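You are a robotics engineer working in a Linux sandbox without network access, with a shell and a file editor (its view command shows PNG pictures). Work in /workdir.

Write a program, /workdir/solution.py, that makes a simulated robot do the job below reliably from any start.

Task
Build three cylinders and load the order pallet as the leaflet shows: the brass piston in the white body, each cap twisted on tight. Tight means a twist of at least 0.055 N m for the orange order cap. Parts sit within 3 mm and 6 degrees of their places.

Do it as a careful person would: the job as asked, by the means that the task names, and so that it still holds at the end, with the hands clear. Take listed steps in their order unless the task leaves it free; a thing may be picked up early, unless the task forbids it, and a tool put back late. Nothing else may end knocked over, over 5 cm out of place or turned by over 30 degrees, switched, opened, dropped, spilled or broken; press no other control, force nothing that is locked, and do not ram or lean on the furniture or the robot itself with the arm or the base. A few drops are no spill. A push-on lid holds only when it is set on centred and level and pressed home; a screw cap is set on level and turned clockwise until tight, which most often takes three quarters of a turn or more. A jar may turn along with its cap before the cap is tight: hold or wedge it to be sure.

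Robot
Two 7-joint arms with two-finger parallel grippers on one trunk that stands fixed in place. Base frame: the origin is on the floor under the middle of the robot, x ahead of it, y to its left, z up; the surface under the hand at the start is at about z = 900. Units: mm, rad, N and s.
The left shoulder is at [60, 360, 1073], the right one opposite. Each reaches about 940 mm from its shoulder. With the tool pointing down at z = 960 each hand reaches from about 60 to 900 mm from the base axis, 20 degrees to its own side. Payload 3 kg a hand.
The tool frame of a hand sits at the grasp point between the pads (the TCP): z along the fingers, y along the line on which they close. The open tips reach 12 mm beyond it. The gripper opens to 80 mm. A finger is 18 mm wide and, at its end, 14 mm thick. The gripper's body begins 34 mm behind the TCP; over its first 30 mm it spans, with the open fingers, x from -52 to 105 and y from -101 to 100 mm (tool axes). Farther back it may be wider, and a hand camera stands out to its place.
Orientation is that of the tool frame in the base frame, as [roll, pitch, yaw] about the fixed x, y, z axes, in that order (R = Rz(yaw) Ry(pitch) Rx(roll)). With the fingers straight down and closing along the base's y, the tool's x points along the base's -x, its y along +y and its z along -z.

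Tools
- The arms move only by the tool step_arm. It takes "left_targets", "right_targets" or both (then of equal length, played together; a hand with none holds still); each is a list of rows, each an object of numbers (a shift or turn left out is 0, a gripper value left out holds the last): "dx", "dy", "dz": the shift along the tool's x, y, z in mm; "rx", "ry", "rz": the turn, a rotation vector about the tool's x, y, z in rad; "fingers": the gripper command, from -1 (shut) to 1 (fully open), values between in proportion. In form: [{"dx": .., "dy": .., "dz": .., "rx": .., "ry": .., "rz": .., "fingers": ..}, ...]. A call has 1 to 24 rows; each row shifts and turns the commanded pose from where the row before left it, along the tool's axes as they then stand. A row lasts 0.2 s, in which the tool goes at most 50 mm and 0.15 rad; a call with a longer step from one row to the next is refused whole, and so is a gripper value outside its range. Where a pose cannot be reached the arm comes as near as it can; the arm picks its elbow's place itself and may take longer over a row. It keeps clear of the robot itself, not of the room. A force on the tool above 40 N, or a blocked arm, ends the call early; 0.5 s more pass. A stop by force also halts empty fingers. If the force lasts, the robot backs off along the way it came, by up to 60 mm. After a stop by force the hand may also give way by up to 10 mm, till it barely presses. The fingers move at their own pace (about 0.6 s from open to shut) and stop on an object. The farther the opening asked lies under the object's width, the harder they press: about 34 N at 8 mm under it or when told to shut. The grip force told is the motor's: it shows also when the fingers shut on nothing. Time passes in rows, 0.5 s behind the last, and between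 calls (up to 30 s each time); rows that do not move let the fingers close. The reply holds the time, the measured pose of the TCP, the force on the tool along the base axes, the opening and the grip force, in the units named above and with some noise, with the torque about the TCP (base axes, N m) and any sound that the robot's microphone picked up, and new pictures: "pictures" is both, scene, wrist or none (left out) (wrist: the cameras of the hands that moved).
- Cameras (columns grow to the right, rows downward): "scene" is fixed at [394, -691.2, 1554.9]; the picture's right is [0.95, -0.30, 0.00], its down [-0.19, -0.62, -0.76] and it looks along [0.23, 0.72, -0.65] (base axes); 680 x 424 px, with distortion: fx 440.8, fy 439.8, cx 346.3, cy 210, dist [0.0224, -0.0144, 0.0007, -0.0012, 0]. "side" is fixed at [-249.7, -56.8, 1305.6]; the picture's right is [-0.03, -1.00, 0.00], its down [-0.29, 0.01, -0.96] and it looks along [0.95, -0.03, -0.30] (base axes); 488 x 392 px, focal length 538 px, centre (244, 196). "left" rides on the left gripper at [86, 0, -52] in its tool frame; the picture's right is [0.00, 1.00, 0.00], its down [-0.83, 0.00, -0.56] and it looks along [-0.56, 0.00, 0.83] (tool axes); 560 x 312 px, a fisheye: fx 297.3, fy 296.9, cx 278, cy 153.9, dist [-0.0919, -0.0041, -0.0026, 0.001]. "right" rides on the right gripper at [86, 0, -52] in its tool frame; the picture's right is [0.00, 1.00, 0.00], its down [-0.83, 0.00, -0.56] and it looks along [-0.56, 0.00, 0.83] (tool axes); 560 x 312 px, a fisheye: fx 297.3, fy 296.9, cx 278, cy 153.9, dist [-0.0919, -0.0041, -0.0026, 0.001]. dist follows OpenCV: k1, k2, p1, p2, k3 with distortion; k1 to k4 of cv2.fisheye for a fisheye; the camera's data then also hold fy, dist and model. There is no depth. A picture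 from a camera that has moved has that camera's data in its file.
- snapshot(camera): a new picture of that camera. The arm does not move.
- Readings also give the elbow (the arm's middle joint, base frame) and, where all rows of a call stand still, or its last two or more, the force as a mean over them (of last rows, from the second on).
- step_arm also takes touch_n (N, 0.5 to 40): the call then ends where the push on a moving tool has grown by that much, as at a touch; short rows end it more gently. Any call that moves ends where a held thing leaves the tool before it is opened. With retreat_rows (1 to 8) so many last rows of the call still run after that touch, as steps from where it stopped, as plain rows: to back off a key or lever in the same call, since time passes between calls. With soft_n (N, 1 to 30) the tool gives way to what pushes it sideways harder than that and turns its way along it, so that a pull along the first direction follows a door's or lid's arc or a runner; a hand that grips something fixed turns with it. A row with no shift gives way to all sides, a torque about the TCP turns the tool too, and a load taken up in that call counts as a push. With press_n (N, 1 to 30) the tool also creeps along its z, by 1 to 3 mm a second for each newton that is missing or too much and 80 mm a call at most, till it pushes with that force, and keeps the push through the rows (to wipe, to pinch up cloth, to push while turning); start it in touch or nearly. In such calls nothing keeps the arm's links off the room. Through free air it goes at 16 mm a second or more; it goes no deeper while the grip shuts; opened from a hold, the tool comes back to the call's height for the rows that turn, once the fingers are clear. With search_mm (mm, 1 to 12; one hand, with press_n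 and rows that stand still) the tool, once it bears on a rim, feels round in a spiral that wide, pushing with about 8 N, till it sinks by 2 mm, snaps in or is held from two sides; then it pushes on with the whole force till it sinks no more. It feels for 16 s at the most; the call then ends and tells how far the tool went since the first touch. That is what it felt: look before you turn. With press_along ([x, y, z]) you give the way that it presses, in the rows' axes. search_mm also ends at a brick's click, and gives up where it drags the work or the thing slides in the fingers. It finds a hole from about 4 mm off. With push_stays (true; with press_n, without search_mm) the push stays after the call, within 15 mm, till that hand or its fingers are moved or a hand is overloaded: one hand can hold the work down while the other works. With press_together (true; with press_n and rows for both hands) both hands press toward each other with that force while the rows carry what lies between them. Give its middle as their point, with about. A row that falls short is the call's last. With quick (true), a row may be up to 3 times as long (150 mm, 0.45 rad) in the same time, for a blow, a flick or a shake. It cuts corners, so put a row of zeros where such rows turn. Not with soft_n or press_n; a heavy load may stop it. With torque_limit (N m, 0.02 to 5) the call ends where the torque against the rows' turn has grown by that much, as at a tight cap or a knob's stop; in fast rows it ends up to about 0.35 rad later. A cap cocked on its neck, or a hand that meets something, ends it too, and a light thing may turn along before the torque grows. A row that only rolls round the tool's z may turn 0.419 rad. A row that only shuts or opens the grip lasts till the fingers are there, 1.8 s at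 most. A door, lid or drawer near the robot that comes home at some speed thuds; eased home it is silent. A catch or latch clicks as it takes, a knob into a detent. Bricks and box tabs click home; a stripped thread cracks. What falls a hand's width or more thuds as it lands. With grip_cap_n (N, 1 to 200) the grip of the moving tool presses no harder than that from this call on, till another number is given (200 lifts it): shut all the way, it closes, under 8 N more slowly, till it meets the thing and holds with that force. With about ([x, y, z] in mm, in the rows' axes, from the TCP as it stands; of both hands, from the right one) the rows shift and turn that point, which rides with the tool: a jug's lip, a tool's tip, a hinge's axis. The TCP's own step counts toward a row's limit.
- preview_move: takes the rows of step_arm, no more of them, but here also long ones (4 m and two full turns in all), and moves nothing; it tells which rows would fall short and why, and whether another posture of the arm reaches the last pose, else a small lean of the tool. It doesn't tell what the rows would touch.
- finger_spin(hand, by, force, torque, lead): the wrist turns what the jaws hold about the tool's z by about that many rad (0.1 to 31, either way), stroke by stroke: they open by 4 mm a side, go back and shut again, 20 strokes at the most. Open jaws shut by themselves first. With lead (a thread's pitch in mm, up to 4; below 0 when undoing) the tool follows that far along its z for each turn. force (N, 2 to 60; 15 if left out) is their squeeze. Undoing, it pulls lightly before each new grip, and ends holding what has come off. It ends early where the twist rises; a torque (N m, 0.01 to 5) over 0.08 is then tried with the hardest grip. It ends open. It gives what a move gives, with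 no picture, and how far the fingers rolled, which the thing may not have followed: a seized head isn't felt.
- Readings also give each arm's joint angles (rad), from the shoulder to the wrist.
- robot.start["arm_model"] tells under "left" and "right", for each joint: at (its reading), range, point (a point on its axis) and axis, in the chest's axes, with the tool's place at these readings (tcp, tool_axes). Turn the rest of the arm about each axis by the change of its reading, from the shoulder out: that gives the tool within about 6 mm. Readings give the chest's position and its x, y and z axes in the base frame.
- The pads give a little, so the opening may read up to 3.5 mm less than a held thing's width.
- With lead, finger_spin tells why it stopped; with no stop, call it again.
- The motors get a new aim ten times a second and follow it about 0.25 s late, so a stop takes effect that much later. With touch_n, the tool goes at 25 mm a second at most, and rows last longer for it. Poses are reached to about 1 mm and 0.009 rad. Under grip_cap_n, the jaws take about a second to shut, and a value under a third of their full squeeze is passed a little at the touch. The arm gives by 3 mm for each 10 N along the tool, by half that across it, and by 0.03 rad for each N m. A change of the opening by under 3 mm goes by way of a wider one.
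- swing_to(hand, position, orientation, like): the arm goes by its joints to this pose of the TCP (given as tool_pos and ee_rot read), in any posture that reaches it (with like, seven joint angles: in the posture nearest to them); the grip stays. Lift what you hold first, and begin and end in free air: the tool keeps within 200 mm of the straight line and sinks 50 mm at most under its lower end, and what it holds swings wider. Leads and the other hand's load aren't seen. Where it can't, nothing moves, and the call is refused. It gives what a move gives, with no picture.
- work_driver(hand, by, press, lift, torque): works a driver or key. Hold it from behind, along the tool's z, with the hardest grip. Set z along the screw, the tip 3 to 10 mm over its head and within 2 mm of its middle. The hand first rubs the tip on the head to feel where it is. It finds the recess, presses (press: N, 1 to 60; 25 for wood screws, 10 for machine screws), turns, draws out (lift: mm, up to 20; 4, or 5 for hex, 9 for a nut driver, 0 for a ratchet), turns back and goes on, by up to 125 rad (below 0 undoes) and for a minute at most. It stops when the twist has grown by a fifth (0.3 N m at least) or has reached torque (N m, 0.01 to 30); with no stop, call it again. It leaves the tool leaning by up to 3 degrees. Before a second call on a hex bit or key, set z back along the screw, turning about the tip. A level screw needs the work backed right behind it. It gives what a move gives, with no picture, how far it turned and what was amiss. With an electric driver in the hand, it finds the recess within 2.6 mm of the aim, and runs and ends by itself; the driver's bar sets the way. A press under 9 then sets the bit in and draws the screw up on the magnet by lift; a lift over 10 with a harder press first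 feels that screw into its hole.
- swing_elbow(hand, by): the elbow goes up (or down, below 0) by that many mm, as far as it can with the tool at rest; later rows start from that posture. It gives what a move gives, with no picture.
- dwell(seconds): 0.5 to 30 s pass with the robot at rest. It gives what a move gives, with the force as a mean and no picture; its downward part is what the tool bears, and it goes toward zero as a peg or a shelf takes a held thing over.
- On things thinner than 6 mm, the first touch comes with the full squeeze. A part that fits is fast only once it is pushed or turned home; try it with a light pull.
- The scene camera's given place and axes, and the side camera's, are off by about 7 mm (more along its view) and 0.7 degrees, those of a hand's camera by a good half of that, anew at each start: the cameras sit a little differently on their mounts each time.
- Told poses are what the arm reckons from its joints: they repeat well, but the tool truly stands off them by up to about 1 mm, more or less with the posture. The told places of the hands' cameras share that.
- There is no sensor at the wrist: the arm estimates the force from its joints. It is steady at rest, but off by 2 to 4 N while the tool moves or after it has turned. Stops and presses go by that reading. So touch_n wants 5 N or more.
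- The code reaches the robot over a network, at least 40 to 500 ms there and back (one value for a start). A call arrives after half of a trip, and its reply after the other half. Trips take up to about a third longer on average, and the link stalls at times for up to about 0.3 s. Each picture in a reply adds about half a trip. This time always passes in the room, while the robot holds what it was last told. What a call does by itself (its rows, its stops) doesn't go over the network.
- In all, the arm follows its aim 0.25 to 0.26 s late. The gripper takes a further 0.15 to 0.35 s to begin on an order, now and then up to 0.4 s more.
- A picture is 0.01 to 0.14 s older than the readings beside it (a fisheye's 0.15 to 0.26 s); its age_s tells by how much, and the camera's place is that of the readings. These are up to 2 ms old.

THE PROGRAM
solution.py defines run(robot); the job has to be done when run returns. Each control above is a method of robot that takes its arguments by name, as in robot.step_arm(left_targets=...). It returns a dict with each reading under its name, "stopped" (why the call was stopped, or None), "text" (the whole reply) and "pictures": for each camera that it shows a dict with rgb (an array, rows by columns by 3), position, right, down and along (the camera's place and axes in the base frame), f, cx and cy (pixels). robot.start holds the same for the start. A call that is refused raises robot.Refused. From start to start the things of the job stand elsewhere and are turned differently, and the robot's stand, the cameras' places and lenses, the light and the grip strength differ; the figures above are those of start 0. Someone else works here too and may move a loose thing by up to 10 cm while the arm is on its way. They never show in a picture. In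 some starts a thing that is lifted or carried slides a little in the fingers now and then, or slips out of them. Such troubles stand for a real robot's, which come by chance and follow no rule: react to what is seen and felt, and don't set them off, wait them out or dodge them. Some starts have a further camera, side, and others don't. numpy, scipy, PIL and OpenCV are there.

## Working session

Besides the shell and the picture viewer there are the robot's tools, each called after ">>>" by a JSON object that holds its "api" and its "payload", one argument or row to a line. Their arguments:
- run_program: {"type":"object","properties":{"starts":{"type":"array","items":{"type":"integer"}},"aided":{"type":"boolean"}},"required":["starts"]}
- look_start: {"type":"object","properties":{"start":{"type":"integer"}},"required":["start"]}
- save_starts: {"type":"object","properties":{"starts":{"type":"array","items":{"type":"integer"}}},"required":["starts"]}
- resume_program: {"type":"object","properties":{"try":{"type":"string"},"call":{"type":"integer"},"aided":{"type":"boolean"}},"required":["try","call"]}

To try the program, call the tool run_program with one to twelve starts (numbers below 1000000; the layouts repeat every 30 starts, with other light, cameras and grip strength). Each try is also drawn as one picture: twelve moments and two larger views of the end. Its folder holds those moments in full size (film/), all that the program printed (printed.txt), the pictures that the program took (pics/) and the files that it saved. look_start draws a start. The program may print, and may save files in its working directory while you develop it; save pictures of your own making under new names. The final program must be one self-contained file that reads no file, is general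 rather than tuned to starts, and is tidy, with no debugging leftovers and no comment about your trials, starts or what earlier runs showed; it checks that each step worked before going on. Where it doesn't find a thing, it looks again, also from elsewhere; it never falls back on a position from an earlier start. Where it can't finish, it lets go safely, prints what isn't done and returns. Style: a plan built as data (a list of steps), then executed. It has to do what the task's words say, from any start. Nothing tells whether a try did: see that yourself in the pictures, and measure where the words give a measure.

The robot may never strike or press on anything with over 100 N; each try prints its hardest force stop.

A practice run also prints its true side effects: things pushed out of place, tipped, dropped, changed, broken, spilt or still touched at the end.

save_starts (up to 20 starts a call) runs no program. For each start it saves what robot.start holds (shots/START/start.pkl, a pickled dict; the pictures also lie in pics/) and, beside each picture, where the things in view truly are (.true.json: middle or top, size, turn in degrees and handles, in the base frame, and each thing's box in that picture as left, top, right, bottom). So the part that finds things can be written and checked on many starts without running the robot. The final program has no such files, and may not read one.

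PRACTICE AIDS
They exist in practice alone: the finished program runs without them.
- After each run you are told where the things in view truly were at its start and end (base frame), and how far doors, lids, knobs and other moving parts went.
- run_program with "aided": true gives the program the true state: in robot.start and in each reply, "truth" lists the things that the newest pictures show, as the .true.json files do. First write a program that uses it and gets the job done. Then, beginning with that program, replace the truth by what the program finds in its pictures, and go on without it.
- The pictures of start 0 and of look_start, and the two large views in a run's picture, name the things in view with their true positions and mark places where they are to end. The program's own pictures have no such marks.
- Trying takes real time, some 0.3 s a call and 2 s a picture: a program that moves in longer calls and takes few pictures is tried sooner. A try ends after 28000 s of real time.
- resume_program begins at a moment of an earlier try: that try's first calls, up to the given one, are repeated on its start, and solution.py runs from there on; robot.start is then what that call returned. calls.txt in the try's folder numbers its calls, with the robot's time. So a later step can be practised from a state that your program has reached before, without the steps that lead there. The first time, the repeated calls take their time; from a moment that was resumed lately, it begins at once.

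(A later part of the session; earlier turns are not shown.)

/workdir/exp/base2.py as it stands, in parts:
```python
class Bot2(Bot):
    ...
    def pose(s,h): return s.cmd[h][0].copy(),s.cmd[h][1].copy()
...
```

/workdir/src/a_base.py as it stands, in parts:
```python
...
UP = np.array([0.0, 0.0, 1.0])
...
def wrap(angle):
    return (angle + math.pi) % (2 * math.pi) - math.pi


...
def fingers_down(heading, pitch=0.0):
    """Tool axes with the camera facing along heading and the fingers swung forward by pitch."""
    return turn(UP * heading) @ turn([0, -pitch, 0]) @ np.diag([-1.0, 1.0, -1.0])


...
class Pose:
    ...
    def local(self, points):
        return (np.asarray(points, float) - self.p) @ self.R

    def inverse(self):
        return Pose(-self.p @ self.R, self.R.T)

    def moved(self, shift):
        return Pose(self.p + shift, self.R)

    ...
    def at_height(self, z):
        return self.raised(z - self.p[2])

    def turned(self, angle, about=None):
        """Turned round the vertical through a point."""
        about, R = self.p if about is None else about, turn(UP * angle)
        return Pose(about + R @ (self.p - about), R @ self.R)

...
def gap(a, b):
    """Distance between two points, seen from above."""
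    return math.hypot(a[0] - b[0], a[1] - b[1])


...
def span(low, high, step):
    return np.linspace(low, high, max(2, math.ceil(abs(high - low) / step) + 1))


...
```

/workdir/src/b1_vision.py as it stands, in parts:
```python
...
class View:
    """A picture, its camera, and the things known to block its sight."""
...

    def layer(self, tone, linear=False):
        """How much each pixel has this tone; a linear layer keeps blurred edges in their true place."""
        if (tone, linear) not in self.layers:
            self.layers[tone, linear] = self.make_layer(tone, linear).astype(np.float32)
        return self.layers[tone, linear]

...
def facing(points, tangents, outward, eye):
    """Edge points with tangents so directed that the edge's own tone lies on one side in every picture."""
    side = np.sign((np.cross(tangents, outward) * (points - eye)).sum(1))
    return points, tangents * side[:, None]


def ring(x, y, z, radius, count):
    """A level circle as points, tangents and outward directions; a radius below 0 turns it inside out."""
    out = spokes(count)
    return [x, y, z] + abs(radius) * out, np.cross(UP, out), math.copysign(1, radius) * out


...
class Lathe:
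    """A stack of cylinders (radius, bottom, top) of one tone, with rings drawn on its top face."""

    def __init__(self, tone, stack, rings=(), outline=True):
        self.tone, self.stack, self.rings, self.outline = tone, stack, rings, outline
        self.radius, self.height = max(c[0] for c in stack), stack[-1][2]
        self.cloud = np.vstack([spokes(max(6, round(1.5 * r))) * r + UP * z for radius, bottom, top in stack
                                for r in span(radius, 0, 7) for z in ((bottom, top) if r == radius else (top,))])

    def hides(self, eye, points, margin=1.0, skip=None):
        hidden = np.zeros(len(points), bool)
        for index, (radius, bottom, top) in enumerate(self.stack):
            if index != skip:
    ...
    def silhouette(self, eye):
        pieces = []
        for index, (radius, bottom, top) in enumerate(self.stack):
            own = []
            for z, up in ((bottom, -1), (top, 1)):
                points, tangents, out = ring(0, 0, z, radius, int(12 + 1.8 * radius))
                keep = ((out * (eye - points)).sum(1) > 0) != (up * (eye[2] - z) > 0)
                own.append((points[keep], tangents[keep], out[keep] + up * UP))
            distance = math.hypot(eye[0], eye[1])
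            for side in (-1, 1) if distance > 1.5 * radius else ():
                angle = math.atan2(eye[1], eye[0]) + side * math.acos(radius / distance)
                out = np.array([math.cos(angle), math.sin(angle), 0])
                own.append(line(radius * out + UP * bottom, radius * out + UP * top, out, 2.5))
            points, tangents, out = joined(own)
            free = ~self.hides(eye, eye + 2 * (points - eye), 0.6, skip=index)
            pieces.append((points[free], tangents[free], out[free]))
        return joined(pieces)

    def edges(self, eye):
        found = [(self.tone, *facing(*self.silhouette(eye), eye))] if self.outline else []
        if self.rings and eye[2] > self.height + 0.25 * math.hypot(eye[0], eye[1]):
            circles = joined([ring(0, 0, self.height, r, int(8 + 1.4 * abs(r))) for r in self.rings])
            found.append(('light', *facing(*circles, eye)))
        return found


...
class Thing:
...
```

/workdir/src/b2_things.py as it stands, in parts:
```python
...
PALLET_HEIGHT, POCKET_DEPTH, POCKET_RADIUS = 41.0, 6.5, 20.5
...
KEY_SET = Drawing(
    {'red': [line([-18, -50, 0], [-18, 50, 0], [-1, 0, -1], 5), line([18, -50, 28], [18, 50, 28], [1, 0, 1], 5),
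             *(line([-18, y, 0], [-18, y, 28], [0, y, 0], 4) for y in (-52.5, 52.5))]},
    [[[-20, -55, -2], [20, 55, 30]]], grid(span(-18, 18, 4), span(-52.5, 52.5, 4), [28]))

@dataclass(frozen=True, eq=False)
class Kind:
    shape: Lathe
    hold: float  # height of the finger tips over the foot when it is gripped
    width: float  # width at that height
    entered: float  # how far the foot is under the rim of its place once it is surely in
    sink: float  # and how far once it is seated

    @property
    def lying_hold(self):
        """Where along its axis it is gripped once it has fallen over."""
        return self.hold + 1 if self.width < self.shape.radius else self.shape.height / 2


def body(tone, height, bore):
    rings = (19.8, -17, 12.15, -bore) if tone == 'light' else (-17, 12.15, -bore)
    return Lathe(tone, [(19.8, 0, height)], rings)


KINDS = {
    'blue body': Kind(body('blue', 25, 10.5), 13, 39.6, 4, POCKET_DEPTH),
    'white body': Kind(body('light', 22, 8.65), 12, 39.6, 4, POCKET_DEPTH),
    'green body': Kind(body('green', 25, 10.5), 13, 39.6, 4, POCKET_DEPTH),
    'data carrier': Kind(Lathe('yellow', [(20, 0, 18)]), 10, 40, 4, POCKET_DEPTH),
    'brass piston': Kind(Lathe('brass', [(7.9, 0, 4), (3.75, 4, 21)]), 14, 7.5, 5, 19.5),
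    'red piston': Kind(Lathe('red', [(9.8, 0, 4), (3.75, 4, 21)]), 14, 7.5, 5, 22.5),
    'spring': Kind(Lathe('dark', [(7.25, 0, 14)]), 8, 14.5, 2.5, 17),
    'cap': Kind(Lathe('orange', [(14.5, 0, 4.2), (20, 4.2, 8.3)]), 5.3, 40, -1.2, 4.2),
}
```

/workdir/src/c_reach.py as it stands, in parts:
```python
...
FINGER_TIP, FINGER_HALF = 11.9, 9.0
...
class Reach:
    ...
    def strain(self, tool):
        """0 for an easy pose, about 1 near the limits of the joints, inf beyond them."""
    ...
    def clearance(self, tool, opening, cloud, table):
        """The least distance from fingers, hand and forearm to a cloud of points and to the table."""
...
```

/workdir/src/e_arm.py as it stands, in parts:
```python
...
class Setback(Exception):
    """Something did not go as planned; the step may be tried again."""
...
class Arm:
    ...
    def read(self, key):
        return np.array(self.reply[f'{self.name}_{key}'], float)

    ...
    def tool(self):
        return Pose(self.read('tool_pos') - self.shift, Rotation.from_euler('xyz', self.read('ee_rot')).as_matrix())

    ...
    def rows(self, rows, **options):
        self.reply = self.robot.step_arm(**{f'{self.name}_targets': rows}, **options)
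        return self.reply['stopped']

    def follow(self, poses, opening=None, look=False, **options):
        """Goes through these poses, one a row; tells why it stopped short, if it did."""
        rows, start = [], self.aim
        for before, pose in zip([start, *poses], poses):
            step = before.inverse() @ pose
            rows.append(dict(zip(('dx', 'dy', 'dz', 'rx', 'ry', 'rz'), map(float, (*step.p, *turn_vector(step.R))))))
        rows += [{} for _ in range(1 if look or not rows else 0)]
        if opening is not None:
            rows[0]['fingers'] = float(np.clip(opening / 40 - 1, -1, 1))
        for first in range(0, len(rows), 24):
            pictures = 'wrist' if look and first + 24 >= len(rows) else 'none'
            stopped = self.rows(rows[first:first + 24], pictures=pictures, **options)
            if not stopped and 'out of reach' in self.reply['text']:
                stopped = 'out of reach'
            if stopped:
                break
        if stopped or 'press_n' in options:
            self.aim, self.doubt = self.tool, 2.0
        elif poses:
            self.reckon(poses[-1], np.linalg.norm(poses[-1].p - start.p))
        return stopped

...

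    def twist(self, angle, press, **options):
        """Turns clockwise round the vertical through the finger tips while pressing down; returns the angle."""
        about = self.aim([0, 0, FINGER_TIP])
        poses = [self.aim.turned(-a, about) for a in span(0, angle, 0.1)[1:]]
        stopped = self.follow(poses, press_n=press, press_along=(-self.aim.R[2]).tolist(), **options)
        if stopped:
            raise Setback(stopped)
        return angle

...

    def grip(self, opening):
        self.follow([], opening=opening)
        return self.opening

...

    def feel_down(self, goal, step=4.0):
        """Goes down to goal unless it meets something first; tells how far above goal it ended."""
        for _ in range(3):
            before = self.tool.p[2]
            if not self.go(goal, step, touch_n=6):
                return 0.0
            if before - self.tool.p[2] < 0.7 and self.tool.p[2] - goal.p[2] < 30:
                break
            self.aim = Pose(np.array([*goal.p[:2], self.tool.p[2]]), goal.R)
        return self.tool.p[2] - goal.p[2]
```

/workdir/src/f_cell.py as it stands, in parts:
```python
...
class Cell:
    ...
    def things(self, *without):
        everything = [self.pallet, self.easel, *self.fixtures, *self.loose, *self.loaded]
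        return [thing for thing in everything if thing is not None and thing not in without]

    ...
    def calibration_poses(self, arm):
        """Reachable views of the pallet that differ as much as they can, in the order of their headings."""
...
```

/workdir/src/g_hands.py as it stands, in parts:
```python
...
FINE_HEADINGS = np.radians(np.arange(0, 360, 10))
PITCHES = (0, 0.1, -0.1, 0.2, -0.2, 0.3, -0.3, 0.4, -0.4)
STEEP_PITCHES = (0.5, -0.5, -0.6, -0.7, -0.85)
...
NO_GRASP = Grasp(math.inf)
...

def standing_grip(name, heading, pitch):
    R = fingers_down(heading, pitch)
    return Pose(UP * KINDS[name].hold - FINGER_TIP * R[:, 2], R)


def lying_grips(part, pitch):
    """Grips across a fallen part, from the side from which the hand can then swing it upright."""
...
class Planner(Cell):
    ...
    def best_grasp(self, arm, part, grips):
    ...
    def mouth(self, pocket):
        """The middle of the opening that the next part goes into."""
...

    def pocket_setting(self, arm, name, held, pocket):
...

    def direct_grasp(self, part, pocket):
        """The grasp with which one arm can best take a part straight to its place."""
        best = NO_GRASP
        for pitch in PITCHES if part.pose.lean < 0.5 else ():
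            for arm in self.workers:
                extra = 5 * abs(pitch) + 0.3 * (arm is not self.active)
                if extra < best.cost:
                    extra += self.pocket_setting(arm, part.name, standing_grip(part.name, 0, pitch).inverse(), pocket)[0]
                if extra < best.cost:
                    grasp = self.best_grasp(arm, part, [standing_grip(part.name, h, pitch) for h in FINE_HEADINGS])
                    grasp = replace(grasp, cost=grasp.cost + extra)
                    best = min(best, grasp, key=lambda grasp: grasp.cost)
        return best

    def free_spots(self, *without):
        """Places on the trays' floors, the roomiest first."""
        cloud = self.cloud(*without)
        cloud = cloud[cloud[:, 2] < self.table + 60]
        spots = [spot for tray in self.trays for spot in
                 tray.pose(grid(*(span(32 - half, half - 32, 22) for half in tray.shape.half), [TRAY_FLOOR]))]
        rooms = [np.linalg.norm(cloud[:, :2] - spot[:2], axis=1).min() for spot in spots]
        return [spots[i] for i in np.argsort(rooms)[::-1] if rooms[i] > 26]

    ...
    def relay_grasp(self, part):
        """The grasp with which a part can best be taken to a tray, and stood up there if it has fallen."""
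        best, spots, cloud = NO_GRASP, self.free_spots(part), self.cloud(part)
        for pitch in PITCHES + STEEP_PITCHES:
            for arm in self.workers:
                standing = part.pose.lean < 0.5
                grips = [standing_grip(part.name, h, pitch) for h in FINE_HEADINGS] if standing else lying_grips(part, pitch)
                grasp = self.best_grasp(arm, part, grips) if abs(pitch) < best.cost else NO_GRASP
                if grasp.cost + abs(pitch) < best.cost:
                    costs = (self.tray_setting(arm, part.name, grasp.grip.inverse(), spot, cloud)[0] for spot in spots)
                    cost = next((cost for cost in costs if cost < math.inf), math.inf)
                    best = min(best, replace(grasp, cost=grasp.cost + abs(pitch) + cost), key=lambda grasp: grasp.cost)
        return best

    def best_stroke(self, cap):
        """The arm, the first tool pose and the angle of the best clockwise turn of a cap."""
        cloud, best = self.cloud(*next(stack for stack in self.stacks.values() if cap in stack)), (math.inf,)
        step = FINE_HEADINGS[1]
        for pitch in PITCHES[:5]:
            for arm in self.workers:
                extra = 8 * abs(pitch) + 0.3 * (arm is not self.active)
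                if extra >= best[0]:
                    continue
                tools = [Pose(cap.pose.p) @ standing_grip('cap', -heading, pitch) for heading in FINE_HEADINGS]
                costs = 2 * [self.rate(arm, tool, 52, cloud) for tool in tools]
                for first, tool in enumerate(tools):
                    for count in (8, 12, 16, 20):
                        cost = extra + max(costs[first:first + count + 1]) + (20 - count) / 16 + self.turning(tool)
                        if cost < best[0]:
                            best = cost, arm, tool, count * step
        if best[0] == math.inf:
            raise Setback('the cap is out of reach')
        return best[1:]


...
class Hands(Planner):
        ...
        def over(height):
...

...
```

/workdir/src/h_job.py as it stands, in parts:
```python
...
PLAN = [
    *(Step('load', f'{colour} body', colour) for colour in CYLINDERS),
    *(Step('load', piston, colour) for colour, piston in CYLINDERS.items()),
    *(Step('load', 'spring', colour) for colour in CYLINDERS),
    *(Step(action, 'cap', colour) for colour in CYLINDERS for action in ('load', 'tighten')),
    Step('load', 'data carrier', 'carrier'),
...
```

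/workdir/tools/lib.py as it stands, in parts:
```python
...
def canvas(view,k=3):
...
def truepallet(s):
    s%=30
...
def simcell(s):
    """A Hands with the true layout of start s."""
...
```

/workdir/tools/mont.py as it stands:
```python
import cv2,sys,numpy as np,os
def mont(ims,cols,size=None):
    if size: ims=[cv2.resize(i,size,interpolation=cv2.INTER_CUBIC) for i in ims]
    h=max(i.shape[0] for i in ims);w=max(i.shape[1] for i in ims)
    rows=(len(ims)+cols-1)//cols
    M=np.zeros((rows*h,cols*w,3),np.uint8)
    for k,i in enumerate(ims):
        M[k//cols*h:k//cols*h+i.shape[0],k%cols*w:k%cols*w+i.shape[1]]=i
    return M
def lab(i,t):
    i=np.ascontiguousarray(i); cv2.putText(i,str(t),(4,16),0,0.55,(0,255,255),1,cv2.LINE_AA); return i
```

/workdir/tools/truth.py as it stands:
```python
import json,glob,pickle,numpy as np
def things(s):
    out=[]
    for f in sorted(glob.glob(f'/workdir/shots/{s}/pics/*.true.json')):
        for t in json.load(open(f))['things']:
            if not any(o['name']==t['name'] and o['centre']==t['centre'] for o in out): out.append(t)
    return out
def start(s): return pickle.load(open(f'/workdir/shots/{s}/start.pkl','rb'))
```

```bash
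cd /workdir; for s in 0 3; do grep -v '^$' runs/015_start$s/printed.txt | grep -E 'grip_cap|twist|tighten|setback|seek' | cut -c1-150 | head -48; done
```

```text
setback, load the cap (blue pocket): the cap has to be gripped in another way
setback, load the cap (blue pocket): stopped in row 9 (right hand): the held thing left the tool; the commanded pose is now the measured one
#166   seek: [('cap', 0.96, -16, -22)]
#186   grip_cap: right stroke 2.1 raised 3.4 w38.2 h-125 p-0.00 T red [551, -39] y-80 t0 z[937, 958] | blue [550, -38] y-100 t0 z[934, 959] | black [5
#187   twist: 0.2 z 977.4 Tz 0.15
#188   twist: 0.2 z 977.5 Tz -0.11
#189   twist: 0.2 z 977.3 Tz -0.06
#190   twist: 0.2 z 977.5 Tz -0.04
#191   twist: 0.2 z 977.2 Tz 0.13
#192   twist: 0.2 z 977.2 Tz -0.01
#193   twist: 0.2 z 977.2 Tz 0.00
#194   twist: 0.2 z 977.1 Tz -0.05
#195   twist: 0.2 z 977.1 Tz -0.19
#196   twist: 0.2 z 977.0 Tz -0.05
#198   tighten: twist 0.000 T red [549, -38] y-111 t0 z[937, 958] | blue [550, -39] y-127 t0 z[934, 959] | black [550, -38] y-19 t0 z[942, 956] | oran
#202   grip_cap raised the cap does not lie flat on its body
#202   tighten raised the cap does not lie flat on its body
setback, tighten the cap (blue pocket): the cap does not lie flat on its body
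#207   grip_cap raised the cap does not lie flat on its body
#207   tighten raised the cap does not lie flat on its body
setback, tighten the cap (blue pocket): the cap does not lie flat on its body
#214   grip_cap: right stroke 2.1 raised 0.1 w38.2 h-124 p-0.00 T red [550, -38] y-111 t0 z[937, 959] | blue [550, -38] y-127 t0 z[934, 960] | black [
#215   twist: 1.2 z 972.0 Tz 0.13
#234   tighten: twist -0.011 T red [550, -37] y-141 t0 z[937, 958] | blue [550, -37] y-157 t0 z[934, 959] | black [549, -38] y-49 t0 z[942, 956] | ora
#238   grip_cap raised the cap does not lie flat on its body
#238   tighten raised the cap does not lie flat on its body
setback, tighten the cap (blue pocket): the cap does not lie flat on its body
#245   grip_cap: right stroke 2.1 raised -0.3 w38.2 h-125 p0.00 T red [550, -37] y-141 t0 z[937, 958] | blue [551, -37] y-158 t0 z[934, 960] | black [
#246   twist: 1.2 z 971.8 Tz 0.32
#265   tighten: twist 0.110 T red [550, -36] y149 t0 z[937, 958] | blue [551, -36] y134 t0 z[934, 959] | black [549, -36] y-118 t0 z[942, 956] | orang
setback, load the cap (white pocket): the cap has to be gripped in another way
#286   grip_cap: right stroke 1.4 raised 0.9 w38.2 h-125 p0.00 T black [596, -85] y125 t0 z[942, 956] | white [596, -85] y-85 t0 z[934, 957] | brass [
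#287   twist: 1.2 z 970.5 Tz 0.08
#306   tighten: twist 0.064 T black [596, -84] y93 t0 z[942, 956] | white [596, -84] y-118 t0 z[934, 957] | brass [597, -84] y-68 t0 z[937, 958] | ora
#309   grip_cap raised the cap does not lie flat on its body
#309   tighten raised the cap does not lie flat on its body
setback, tighten the cap (white pocket): the cap does not lie flat on its body
#314   grip_cap raised the cap does not lie flat on its body
#314   tighten raised the cap does not lie flat on its body
setback, tighten the cap (white pocket): the cap does not lie flat on its body
#318   grip_cap raised the cap does not lie flat on its body
#318   tighten raised the cap does not lie flat on its body
setback, tighten the cap (white pocket): the cap does not lie flat on its body
#326   grip_cap: right stroke 2.1 raised 0.6 w38.5 h-125 p-0.01 T black [596, -84] y92 t0 z[942, 957] | white [596, -84] y-118 t0 z[934, 957] | brass 
#327   twist: 1.2 z 969.3 Tz 0.20
#346   tighten: twist 0.068 T black [596, -85] y25 t0 z[942, 956] | white [597, -84] y174 t0 z[934, 957] | brass [597, -85] y-135 t0 z[937, 958] | ora
#350   grip_cap raised the cap does not lie flat on its body
#350   tighten raised the cap does not lie flat on its body
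setback, load the cap (blue pocket): the cap has to be gripped in another way
setback, load the cap (blue pocket): the cap has to be gripped in another way
setback, load the cap (blue pocket): the cap has to be gripped in another way
#153   grip_cap: left stroke 2.1 raised 3.9 w38.3 h59 p-0.00 T red [368, 307] y176 t0 z[937, 958] | black [370, 307] y163 t0 z[942, 956] | blue [368, 
#154   twist: 0.2 z 976.4 Tz -0.06
#155   twist: 0.2 z 976.2 Tz 0.03
#156   twist: 0.2 z 976.1 Tz 0.03
#157   twist: 0.2 z 976.0 Tz -0.07
#158   twist: 0.2 z 975.9 Tz -0.05
#159   twist: 0.2 z 976.1 Tz -0.03
#160   twist: 0.2 z 976.2 Tz -0.03
#161   twist: 0.2 z 976.1 Tz -0.07
#162   twist: 0.2 z 975.9 Tz -0.16
#163   twist: 0.2 z 975.7 Tz -0.03
#165   tighten: twist 0.000 T red [367, 308] y164 t0 z[937, 958] | black [368, 307] y151 t0 z[942, 956] | blue [367, 308] y-64 t0 z[934, 959] | orange
#173   grip_cap: left stroke 2.1 raised 0.1 w38.3 h60 p-0.00 T red [367, 307] y164 t0 z[937, 958] | black [368, 307] y150 t0 z[942, 956] | blue [368, 
#174   twist: 1.2 z 971.4 Tz 0.00
#193   tighten: twist 0.086 T red [367, 306] y135 t0 z[937, 958] | black [367, 306] y121 t0 z[942, 956] | blue [367, 307] y-93 t0 z[934, 959] | orange
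#212   grip_cap: left stroke 2.1 raised 0.6 w38.6 h59 p-0.00 T white [433, 307] y171 t0 z[934, 957] | brass [433, 307] y76 t0 z[937, 959] | black [433
#213   twist: 1.2 z 969.7 Tz -0.04
#232   tighten: twist -0.008 T white [434, 308] y137 t0 z[934, 957] | brass [434, 308] y43 t0 z[937, 958] | black [434, 308] y106 t0 z[942, 956] | ora
#239   grip_cap: left stroke 2.1 raised 0.1 w38.0 h59 p0.00 T white [434, 307] y137 t0 z[934, 957] | brass [434, 308] y43 t0 z[937, 958] | black [434,
#240   twist: 1.2 z 969.0 Tz 0.16
#259   tighten: twist 0.018 T white [434, 308] y67 t0 z[934, 957] | brass [435, 309] y-28 t0 z[937, 958] | black [435, 309] y35 t0 z[942, 956] | orang
#266   grip_cap: left stroke 2.1 raised 0.4 w38.3 h59 p-0.00 T white [434, 308] y67 t0 z[934, 957] | brass [435, 308] y-28 t0 z[937, 958] | black [435
#267   twist: 1.2 z 968.9 Tz 0.07
#286   tighten: twist 0.011 T white [435, 307] y1 t0 z[934, 957] | brass [436, 307] y-94 t0 z[937, 958] | black [436, 307] y-31 t0 z[942, 956] | orang
#293   grip_cap: left stroke 2.1 raised 0.1 w38.0 h60 p0.00 T white [435, 307] y1 t0 z[934, 957] | brass [435, 307] y-92 t0 z[937, 958] | black [436, 
#294   twist raised stopped in row 6 (left hand): the force on the tool passed its limit at 40 N (th
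#294   tighten raised stopped in row 6 (left hand): the force on the tool passed its limit at 40 N (th
setback, tighten the cap (white pocket): stopped in row 6 (left hand): the force on the tool passed its limit at 40 N (the readings are from after the
#301   grip_cap: left stroke 2.1 raised 0.1 w38.3 h59 p-0.00 T white [436, 308] y-24 t0 z[934, 957] | brass [435, 308] y-115 t0 z[938, 959] | black [4
#302   twist: 1.2 z 968.8 Tz 0.21
#321   tighten: twist 0.006 T white [438, 308] y-93 t0 z[934, 957] | brass [438, 308] y176 t0 z[937, 958] | black [438, 308] y-123 t0 z[942, 956] | or
#328   grip_cap: left stroke 2.1 raised 0.2 w38.0 h59 p-0.00 T white [437, 309] y-93 t0 z[934, 957] | brass [438, 309] y176 t0 z[937, 958] | black [43
#329   twist: 1.2 z 968.8 Tz 0.27
#348   tighten: twist 0.046 T white [440, 308] y-160 t0 z[934, 957] | brass [440, 307] y109 t0 z[937, 958] | black [439, 307] y170 t0 z[942, 956] | or
#355   grip_cap: left stroke 2.1 raised 0.3 w38.3 h59 p0.00 T white [439, 308] y-160 t0 z[934, 957] | brass [438, 309] y107 t0 z[937, 959] | black [43
#356   twist: 1.2 z 968.8 Tz 0.31
#375   tighten: twist 0.122 T white [441, 308] y132 t0 z[934, 957] | brass [441, 309] y38 t0 z[937, 958] | black [441, 309] y100 t0 z[942, 956] | oran
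#394   grip_cap: left stroke 3.5 raised 0.5 w38.3 h39 p-0.00 T green [438, 423] y-137 t0 z[934, 960] | red [437, 423] y-70 t0 z[937, 959] | black [436
#395   twist: 1.2 z 971.5 Tz 0.12
#414   tighten: twist 0.056 T green [438, 423] y-165 t0 z[934, 959] | red [438, 423] y-100 t0 z[937, 958] | black [437, 423] y104 t0 z[942, 956] | ora
#421   grip_cap: left stroke 3.5 raised 0.3 w38.0 h39 p-0.00 T green [437, 424] y-164 t1 z[934, 960] | red [437, 424] y-99 t1 z[938, 959] | black [436
#422   twist: 1.2 z 971.6 Tz 0.12
#441   tighten: twist 0.084 T green [438, 423] y129 t0 z[934, 959] | red [438, 423] y-166 t0 z[937, 958] | black [438, 422] y40 t0 z[942, 956] | orang
```

```bash
cd /workdir; cat /tmp/cmd.py; python3 /tmp/cmd.py 015_start3 left 37 42; python3 /tmp/cmd.py 015_start3 left 62 67;  python3 /tmp/cmd.py 015_start3 left 75 80
```

```text
exec(open('/workdir/tools/lib.py').read())
D=loadrun(sys.argv[1]); h=sys.argv[2]; a,b=int(sys.argv[3]),int(sys.argv[4])
def rd(r): return Pose(np.array(r[h+'_tool_pos']),Rotation.from_euler('xyz',r[h+'_ee_rot']).as_matrix())
c=rd(D['log'][a-2][2])
for i,(n,k,r) in enumerate(D['log'][a-1:b],a):
    rows=k.get(h+'_targets')
    if rows is None: continue
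    c0=c
    for w in rows: c=c.nudged([w.get(x,0) for x in('dx','dy','dz','rx','ry','rz')])
    m=rd(r); e=m.p-c.p
    print(i,len(rows),'touch' if 'touch_n' in k else 'grip ' if len(rows)==1 and 'fingers' in rows[0] else '     ','move',c.p-c0.p,'err',e,'rot',1000*turn_vector(m.R@c.R.T).round(4),'F',r[h+'_contact_force'],(r['stopped'] or '')[-60:])
    if r['stopped']: c=Pose(np.array([*c.p[:2],m.p[2]]),c.R) if 'row' in r['stopped'][-60:] else m
37 13       move [ -35.22 -350.67   65.42] err [-1.38 -0.03 -0.22] rot [0.4 1.5 1.2] F [-0.9, -2.7, 0.2] 
38 2       move [ -0.43  -1.26 -14.95] err [-1.15  0.63 -0.07] rot [-6.2  1.3 -1.5] F [-0.7, -2.9, -1.4] 
39 1       move [ 0.16 -0.15 -4.45] err [-1.11  0.08  0.19] rot [-0.4 -3.  -1.6] F [-1.3, -2.9, -0.8] 
40 7 touch move [ -0.13   0.1  -13.11] err [-0.48  0.28  7.9 ] rot [ 0.3 -4.3 -1.6] F [0.7, 1.0, 0.7] ose now lies on the row's line, as far along as the tool got
41 4 touch move [-0.    0.01 -7.96] err [-0.28  0.27  7.96] rot [ 0.3 -4.3 -1.6] F [0.1, 0.1, 0.1] ose now lies on the row's line, as far along as the tool got
42 1       move [0. 0. 0.] err [ 0.82 -0.23 -7.1 ] rot [-1.7  9.7  3.6] F [-0.4, 0.3, 0.5] d from two sides; the commanded pose is now the measured one
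62 10       move [-153.61  221.19   83.86] err [ 0.41  0.51 -0.16] rot [ 1.2 -1.2 -1.2] F [1.7, 0.8, -2.0] 
63 2       move [ -1.32  -0.52 -13.73] err [ 0.63 -0.07 -0.33] rot [ 3.  -2.4 -2.2] F [1.4, 0.3, -0.3] 
64 1       move [-0.13 -0.31 -4.13] err [ 1.16  0.14 -0.11] rot [ 2.7 -3.2 -1.6] F [0.6, -0.7, -0.1] 
65 10 touch move [ -0.22  -0.02 -18.8 ] err [ 1.68 -0.14 10.9 ] rot [ 2.9 -3.7 -2.6] F [0.1, 0.4, 0.9] ose now lies on the row's line, as far along as the tool got
66 6 touch move [ -0.02  -0.02 -11.17] err [ 1.81  0.79 11.27] rot [ 2.9 -3.7 -2.6] F [0.7, -0.3, 2.0] ose now lies on the row's line, as far along as the tool got
67 1       move [0. 0. 0.] err [  3.51   1.39 -12.5 ] rot [ 1.9  1.3 -1.6] F [-0.1, -0.4, -1.2] d from two sides; the commanded pose is now the measured one
75 7       move [126.66 -82.19  81.12] err [ 0.04 -0.31 -0.12] rot [-1.6 -1.6 -5.3] F [-1.0, 0.4, -0.2] 
76 2       move [ -5.38  -2.   -14.12] err [0.22 0.39 0.4 ] rot [ 0.5 -2.7  0.9] F [-0.7, -0.2, 0.7] 
77 1       move [-0.47 -0.41 -4.63] err [0.09 0.09 0.44] rot [ 0.2 -7.1  2.1] F [-0.2, -0.1, 0.7] 
78 9 touch move [ -0.08   0.01 -16.49] err [ 0.57  0.38 10.23] rot [-1.8 -8.5  3.4] F [-0.7, 0.5, 0.5] ose now lies on the row's line, as far along as the tool got
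79 5 touch move [-0.03  0.   -9.96] err [0.9  0.18 9.66] rot [ 0.3 -8.3  2.9] F [0.8, 0.1, 1.0] ose now lies on the row's line, as far along as the tool got
80 1       move [0. 0. 0.] err [  2.4    1.58 -10.2 ] rot [-1.9 -7.5  5.4] F [1.1, -0.9, 1.8] d from two sides; the commanded pose is now the measured one
```

```bash
cd /workdir; cp -r src /tmp/src_v1; python3 - <<'E'
import re
def sub(f,a,b,n=1):
    s=open(f).read(); assert s.count(a)>=1,(f,a); open(f,'w').write(s.replace(a,b) if n==0 else s.replace(a,b,n))
f='src/b1_vision.py'
sub(f,'''    """A stack of cylinders (radius, bottom, top) of one tone, with rings drawn on its top face."""

    def __init__(self, tone, stack, rings=(), outline=True):
        self.tone, self.stack, self.rings, self.outline = tone, stack, rings, outline''',
'''    """A stack of bevelled cylinders (radius, bottom, top) of one tone, with rings (radius, height) on top."""

    def __init__(self, tone, stack, rings=(), bevel=0.2):
        self.tone, self.stack, self.rings, self.bevel = tone, stack, rings, bevel''')
sub(f,"for z, up in ((bottom, -1), (top, 1)):","for z, up in ((bottom + self.bevel, -1), (top - self.bevel, 1)):")
sub(f,"found = [(self.tone, *facing(*self.silhouette(eye), eye))] if self.outline else []","found = [(self.tone, *facing(*self.silhouette(eye), eye))]")
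sub(f,"ring(0, 0, self.height, r, int(8 + 1.4 * abs(r))) for r in self.rings","ring(0, 0, z, r, int(8 + 1.4 * abs(r))) for r, z in self.rings")
sub(f,'''    def layer(self, tone, linear=False):''','''    def level(self, pose, point, z):
        """The pose moved along the line of sight to one of its points, until that is at height z."""
        point = pose(point)
        way = point - self.camera.p
        return pose.moved(way * (z - point[2]) / way[2])

    def layer(self, tone, linear=False):''')
f='src/b2_things.py'
s=open(f).read(); i=s.index('@dataclass(frozen=True, eq=False)\nclass Kind')
open(f,'w').write(s[:i]+'''@dataclass(frozen=True, eq=False)
class Kind:
    shape: Lathe
    holds: tuple  # heights of the finger tips over the foot when it is gripped, the best first
    width: float  # width at those heights
    entered: float  # how far the foot is under the rim of its place once it is surely in
    sink: float  # and how far once it is seated

    @property
    def lying_hold(self):
        """Where along its axis it is gripped once it has fallen over."""
        return self.holds[0] + 1 if self.width < self.shape.radius else self.shape.height / 2


def body(tone, height, bore):
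    rings = [(-17.1, height), (12.3, height - 0.55), (-bore, height - 0.55)]
    shape = Lathe(tone, [(19.8, 0, height)], rings + [(19.8, height)] * (tone == 'light'), 0.15)
    return Kind(shape, (height - 11,), 39.6, 4, POCKET_DEPTH)


def piston(tone, radius, sink):
    return Kind(Lathe(tone, [(radius, 0, 4), (3.7, 4, 21)], bevel=0.55), (14,), 7.4, 5, sink)


KINDS = {
    'blue body': body('blue', 25, 10.65),
    'white body': body('light', 22, 8.75),
    'green body': body('green', 25, 10.65),
    'data carrier': Kind(Lathe('yellow', [(20, 0, 18)], bevel=0.6), (10,), 40, 4, POCKET_DEPTH),
    'brass piston': piston('brass', 7.9, 19.5),
    'red piston': piston('red', 9.8, 22.5),
    'spring': Kind(Lathe('dark', [(7.25, 0, 14)]), (7.5, 10), 14.5, 3, 17),
    'cap': Kind(Lathe('orange', [(14.5, 0, 4.2), (19.9, 4.2, 8.3)]), (3.3, 5.3), 39.8, 1.5, 4.2),
}
''')
E
grep -n "hold" src/*.py | grep -v "^src/b2"; python3 - <<'E'
exec(open('/workdir/tools/lib.py').read())
for s in range(30):
    T=things(s); c=[t for t in T if t['size'][0]<45 and t['tilt']>2]
    st=start(s)
    print(s,int(math.degrees(truepallet(s).heading))%360,truepallet(s).p[:2].round(),np.round(st['chest position'],0),[(t['name'].split()[0],t['tilt']) for t in c],list(st['pictures']))
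E
```

```text
src/g_hands.py:29:    return Pose(UP * KINDS[name].hold - FINGER_TIP * R[:, 2], R)
src/g_hands.py:36:    point = part.pose(UP * KINDS[part.name].lying_hold)
0 315 [618. -30.] [   0.    0. 1073.] [] ['scene', 'right', 'left', 'side']
1 315 [653. -65.] [  -0.    0. 1073.] [] ['scene', 'right', 'left', 'side']
2 0 [358. 466.] [  -0.    0. 1073.] [] ['scene', 'right', 'left', 'side']
3 0 [408. 366.] [   0.   -0. 1073.] [] ['scene', 'right', 'left', 'side']
4 315 [618. -30.] [  -0.   -0. 1073.] [] ['scene', 'right', 'left', 'side']
5 315 [583. -65.] [   0.   -0. 1073.] [] ['scene', 'right', 'left', 'side']
6 315 [ 547. -101.] [   0.    0. 1073.] [] ['scene', 'right', 'left', 'side']
7 315 [653. -65.] [  -0.   -0. 1073.] [] ['scene', 'right', 'left', 'side']
8 0 [408. 366.] [   0.   -0. 1073.] [('orange', 9)] ['scene', 'right', 'left', 'side']
9 315 [689.  41.] [   0.    0. 1073.] [] ['scene', 'right', 'left', 'side']
10 0 [408. 366.] [   0.    0. 1073.] [('orange', 9)] ['scene', 'right', 'left', 'side']
11 315 [583. -65.] [  -0.   -0. 1073.] [] ['scene', 'right', 'left', 'side']
12 315 [653.   6.] [  -0.    0. 1073.] [] ['scene', 'right', 'left', 'side']
13 315 [ 653. -136.] [   0.   -0. 1073.] [] ['scene', 'right', 'left', 'side']
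14 315 [618. -30.] [   0.    0. 1073.] [] ['scene', 'right', 'left', 'side']
15 315 [ 583. -136.] [   0.   -0. 1073.] [('orange', 9)] ['scene', 'right', 'left', 'side']
16 0 [408. 366.] [   0.    0. 1073.] [('black', 90)] ['scene', 'right', 'left', 'side']
17 0 [458. 466.] [  -0.    0. 1073.] [] ['scene', 'right', 'left', 'side']
18 315 [618. -30.] [   0.    0. 1073.] [] ['scene', 'right', 'left', 'side']
19 315 [ 547. -101.] [   0.   -0. 1073.] [] ['scene', 'right', 'left', 'side']
20 0 [508. 366.] [  -0.    0. 1073.] [] ['scene', 'right', 'left', 'side']
21 0 [408. 366.] [  -0.   -0. 1073.] [] ['scene', 'right', 'left', 'side']
22 315 [618. -30.] [  -0.   -0. 1073.] [] ['scene', 'right', 'left', 'side']
23 0 [408. 416.] [   0.    0. 1073.] [('orange', 8)] ['scene', 'right', 'left', 'side']
24 315 [ 618. -101.] [   0.    0. 1073.] [('orange', 9)] ['scene', 'right', 'left', 'side']
25 315 [689. -30.] [  -0.   -0. 1073.] [] ['scene', 'right', 'left', 'side']
26 315 [689.  41.] [  -0.    0. 1073.] [] ['scene', 'right', 'left', 'side']
27 0 [458. 416.] [  -0.    0. 1073.] [('orange', 9)] ['scene', 'right', 'left', 'side']
28 315 [ 618. -101.] [  -0.   -0. 1073.] [] ['scene', 'right', 'left', 'side']
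29 315 [583. -65.] [   0.    0. 1073.] [('orange', 8)] ['scene', 'right', 'left', 'side']
```

```bash
cd /workdir; python3 - <<'E'
def sub(f,a,b,n=1):
    s=open(f).read(); assert s.count(a)>=1,(f,a); open(f,'w').write(s.replace(a,b) if n==0 else s.replace(a,b,n))
def between(f,a,b,new):
    s=open(f).read(); i=s.index(a); j=s.index(b,i) if b else len(s); open(f,'w').write(s[:i]+new+s[j:])
f='src/e_arm.py'
sub(f,'''        self.reply = self.robot.step_arm(**{f'{self.name}_targets': rows}, **options)
        return self.reply['stopped']
''','''        try:
            self.reply = self.robot.step_arm(**{f'{self.name}_targets': rows}, **options)
        except self.robot.Refused as refusal:
            raise Setback(str(refusal))
        return self.reply['stopped'] or ('out of reach' if 'out of reach' in self.reply['text'] else None)
''')
sub(f,'''            if not stopped and 'out of reach' in self.reply['text']:
                stopped = 'out of reach'
''','')
between(f,'    def twist(','    def grip(','''    def feel_down(self, goal, step=4.0, look=False):
        """Lines up over goal and goes down to it unless it meets something; tells how far above goal it ended."""
        tip = [0, 0, 2 * FINGER_TIP]
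        self.aim = self.aim.moved(self.tool(tip) - self.aim(tip))
        above = goal.at_height(self.aim.p[2])
        self.follow(self.reach.between(self.aim, above) + self.reach.between(above, goal, step), look=look, touch_n=6)
        return self.tool.p[2] - goal.p[2]

    def press(self, force, poses=(), **options):
        return self.follow(poses, press_n=force, press_along=(-self.aim.R[2]).tolist(), **options)

    def twist(self, angle, force, torque):
        """Presses down and turns clockwise round the finger tips; returns the angle and whether it met the torque."""
        start, about = self.tool, self.aim([0, 0, FINGER_TIP])
        stopped = self.press(force, [self.aim.turned(-a, about) for a in span(0, angle, 0.05)[1:]], torque_limit=torque)
        if stopped and 'torque grew' not in stopped:
            raise Setback(stopped)
        return max(0.02, wrap(start.heading - self.tool.heading)), bool(stopped)

''')
between(f,'\n    def feel_down(self, goal, step=4.0):',None,'')
f='src/g_hands.py'
sub(f,'''def standing_grip(name, heading, pitch):
    R = fingers_down(heading, pitch)
    return Pose(UP * KINDS[name].hold - FINGER_TIP * R[:, 2], R)
''','''def standing_grip(hold, heading, pitch):
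    R = fingers_down(heading, pitch)
    return Pose(UP * hold - FINGER_TIP * R[:, 2], R)


def styles(name, pitches):
    """The ways to grip a standing part, as cost, height of the finger tips and pitch, the best first."""
    return sorted((5 * abs(pitch) + 1.2 * rank, hold, pitch)
                  for rank, hold in enumerate(KINDS[name].holds) for pitch in pitches)
''')
between(f,'        for pitch in PITCHES if part.pose.lean','    def free_spots','''        for cost, hold, pitch in styles(part.name, PITCHES) if part.pose.lean < 0.5 else ():
            for arm in self.workers:
                extra = cost + 0.3 * (arm is not self.active)
                if extra < best.cost:
                    extra += self.pocket_setting(arm, part.name, standing_grip(hold, 0, pitch).inverse(), pocket)[0]
                if extra < best.cost:
                    grasp = self.best_grasp(arm, part, [standing_grip(hold, h, pitch) for h in FINE_HEADINGS])
                    best = min(best, replace(grasp, cost=grasp.cost + extra), key=lambda grasp: grasp.cost)
        return best

''')
between(f,'        for pitch in PITCHES + STEEP_PITCHES:','                if grasp.cost + abs(pitch) < best.cost','''        for _, hold, pitch in styles(part.name, PITCHES + STEEP_PITCHES):
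            for arm in self.workers:
                standing = part.pose.lean < 0.5
                grips = [standing_grip(hold, h, pitch) for h in FINE_HEADINGS] if standing else lying_grips(part, pitch)
                grasp = self.best_grasp(arm, part, grips) if abs(pitch) < best.cost else NO_GRASP
''')
sub(f,"standing_grip('cap', -heading, pitch)","standing_grip(5.3, -heading, pitch)")
E
cat > /tmp/gap.py <<'E'
exec(open('/workdir/tools/lib.py').read())
def fill(c,n):
    for st in PLAN[:n]:
        if st.action=='load':
            kind=KINDS[st.part]; p=[p for p in c.loose if p.name==st.part]
            if p: c.loose.remove(p[0])
            c.stacks[st.pocket].append(Thing(kind.shape,Pose(c.mouth(st.pocket)-UP*kind.sink),st.part))
for s,uv in ((2,(-95,-83)),(19,(107,-30)),(27,(107,-30))):
  for n in (0,6):
    c=simcell(s); c.active=c.workers[0]; c.workers=c.arms; fill(c,n)
    part=min((p for p in c.loose if p.name=='spring'),key=lambda p:gap(c.site.local(p.pose.p),uv))
    cloud=c.cloud(part)
    for arm in c.arms:
        res=[]
        for hold in (7.5,10):
          for pitch in PITCHES+STEEP_PITCHES:
            for h in FINE_HEADINGS:
                t=part.pose@standing_grip(hold,h,pitch)
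                st=max(arm.reach.strain(t),arm.reach.strain(t.at_height(1005)))
                if st<math.inf: res.append((round(arm.reach.clearance(t,20.5,cloud,900),1),round(st,1),hold,pitch,int(math.degrees(wrap(h-c.site.heading)))))
        print(s,n,arm.name,len(res),[tuple(map(float,r)) for r in sorted(res,reverse=True)[:4]])
    if n==0: print('  ',c.site.local(part.pose.p),[(t.shape is KEY_SET,c.site.local(t.pose.p)[:2],round(math.degrees(wrap(t.pose.heading-c.site.heading)))) for t in [c.easel]+c.fixtures],[len(c.calibration_poses(a)) for a in c.arms])
E
python3 /tmp/gap.py
```

```text
2 0 left 134 [(2.1, 0.8, 10.0, -0.4, 0.0), (1.5, 0.9, 10.0, -0.4, -9.0), (1.3, 0.9, 10.0, -0.4, 20.0), (1.3, 0.8, 10.0, -0.4, 9.0)]
2 0 right 504 [(21.9, 0.0, 10.0, -0.5, 170.0), (21.8, 0.0, 7.5, -0.4, 170.0), (21.7, 0.5, 7.5, 0.3, -9.0), (21.7, 0.1, 7.5, -0.3, 170.0)]
   [-95. -83.   0.] [(False, array([139.5,  40. ]), 0), (False, array([  10., -206.]), 0), (False, array([ 10., 168.]), 0), (True, array([117.,  54.]), 0)] [8, 1]
2 6 left 134 [(-2.2, 0.4, 10.0, -0.85, -69.0), (-3.2, 0.4, 7.5, -0.85, -69.0), (-7.3, 1.6, 10.0, 0.4, 170.0), (-7.3, 0.9, 10.0, -0.4, -9.0)]
2 6 right 504 [(21.9, 0.0, 10.0, -0.5, 170.0), (21.8, 0.0, 7.5, -0.4, 170.0), (21.7, 0.1, 7.5, -0.3, 170.0), (21.5, 0.7, 10.0, 0.4, -9.0)]
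19 0 left 484 [(5.5, 0.0, 10.0, -0.3, -145.0), (4.5, 0.0, 10.0, -0.3, -154.0), (3.8, 0.0, 7.5, -0.3, -145.0), (3.4, 0.0, 10.0, 0.2, 25.0)]
19 0 right 785 [(5.5, 0.8, 10.0, -0.3, -145.0), (4.5, 0.6, 10.0, -0.3, -154.0), (3.8, 0.8, 7.5, -0.3, -145.0), (3.4, 0.4, 10.0, 0.2, 25.0)]
   [106.77 -28.99   0.  ] [(False, array([146.05,  44.82]), -1), (False, array([   9.9 , -205.06]), 0), (False, array([ 10., 168.]), 0), (True, array([117.,  54.]), 0)] [8, 8]
19 6 left 484 [(1.9, 0.5, 10.0, 0.0, 14.0), (1.9, 0.5, 10.0, 0.0, 4.0), (1.9, 0.5, 10.0, 0.0, -4.0), (1.9, 0.5, 10.0, 0.0, -14.0)]
19 6 right 785 [(1.9, 0.0, 10.0, 0.0, 14.0), (1.9, 0.0, 10.0, 0.0, 4.0), (1.9, 0.0, 10.0, 0.0, -4.0), (1.9, 0.0, 10.0, 0.0, -14.0)]
27 0 left 774 [(4.5, 0.7, 10.0, 0.2, 29.0), (3.7, 1.0, 10.0, -0.3, -149.0), (3.1, 0.7, 10.0, 0.2, 20.0), (2.4, 0.3, 10.0, 0.1, 20.0)]
27 0 right 18 [(-9.1, 1.0, 10.0, -0.6, -130.0), (-9.8, 0.9, 10.0, -0.6, -140.0), (-10.4, 1.1, 7.5, -0.7, -120.0), (-10.4, 1.0, 10.0, -0.7, -120.0)]
   [106. -30.   0.] [(False, array([139.5,  40. ]), 0), (False, array([  10., -206.]), 0), (False, array([ 10., 168.]), 0), (True, array([117.,  54.]), 0)] [8, 2]
27 6 left 774 [(1.9, 0.0, 10.0, 0.0, 9.0), (1.9, 0.0, 10.0, 0.0, 0.0), (1.9, 0.0, 10.0, 0.0, -9.0), (1.8, 0.4, 10.0, 0.1, 9.0)]
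27 6 right 18 [(-9.1, 1.0, 10.0, -0.6, -130.0), (-11.2, 1.0, 7.5, -0.6, -130.0), (-12.5, 0.9, 10.0, -0.6, -140.0), (-12.5, 0.9, 7.5, -0.6, -140.0)]
```

```bash
cd /workdir; python3 - <<'E'
exec(open('/workdir/tools/lib.py').read())
ims=[]
for s in (2,6):
    st=start(s)
    for c in ('scene','side'):
        v=View(st['pictures'][c]); im=canvas(v,1)
        ims.append(cv2.resize(im,(640,420)))
cv2.imwrite('/tmp/a.png',mont(ims,2))
print([ (t['name'],t['centre'],t['size']) for t in things(2) if t['size'][0]>200])
E
```

```text
[]
```

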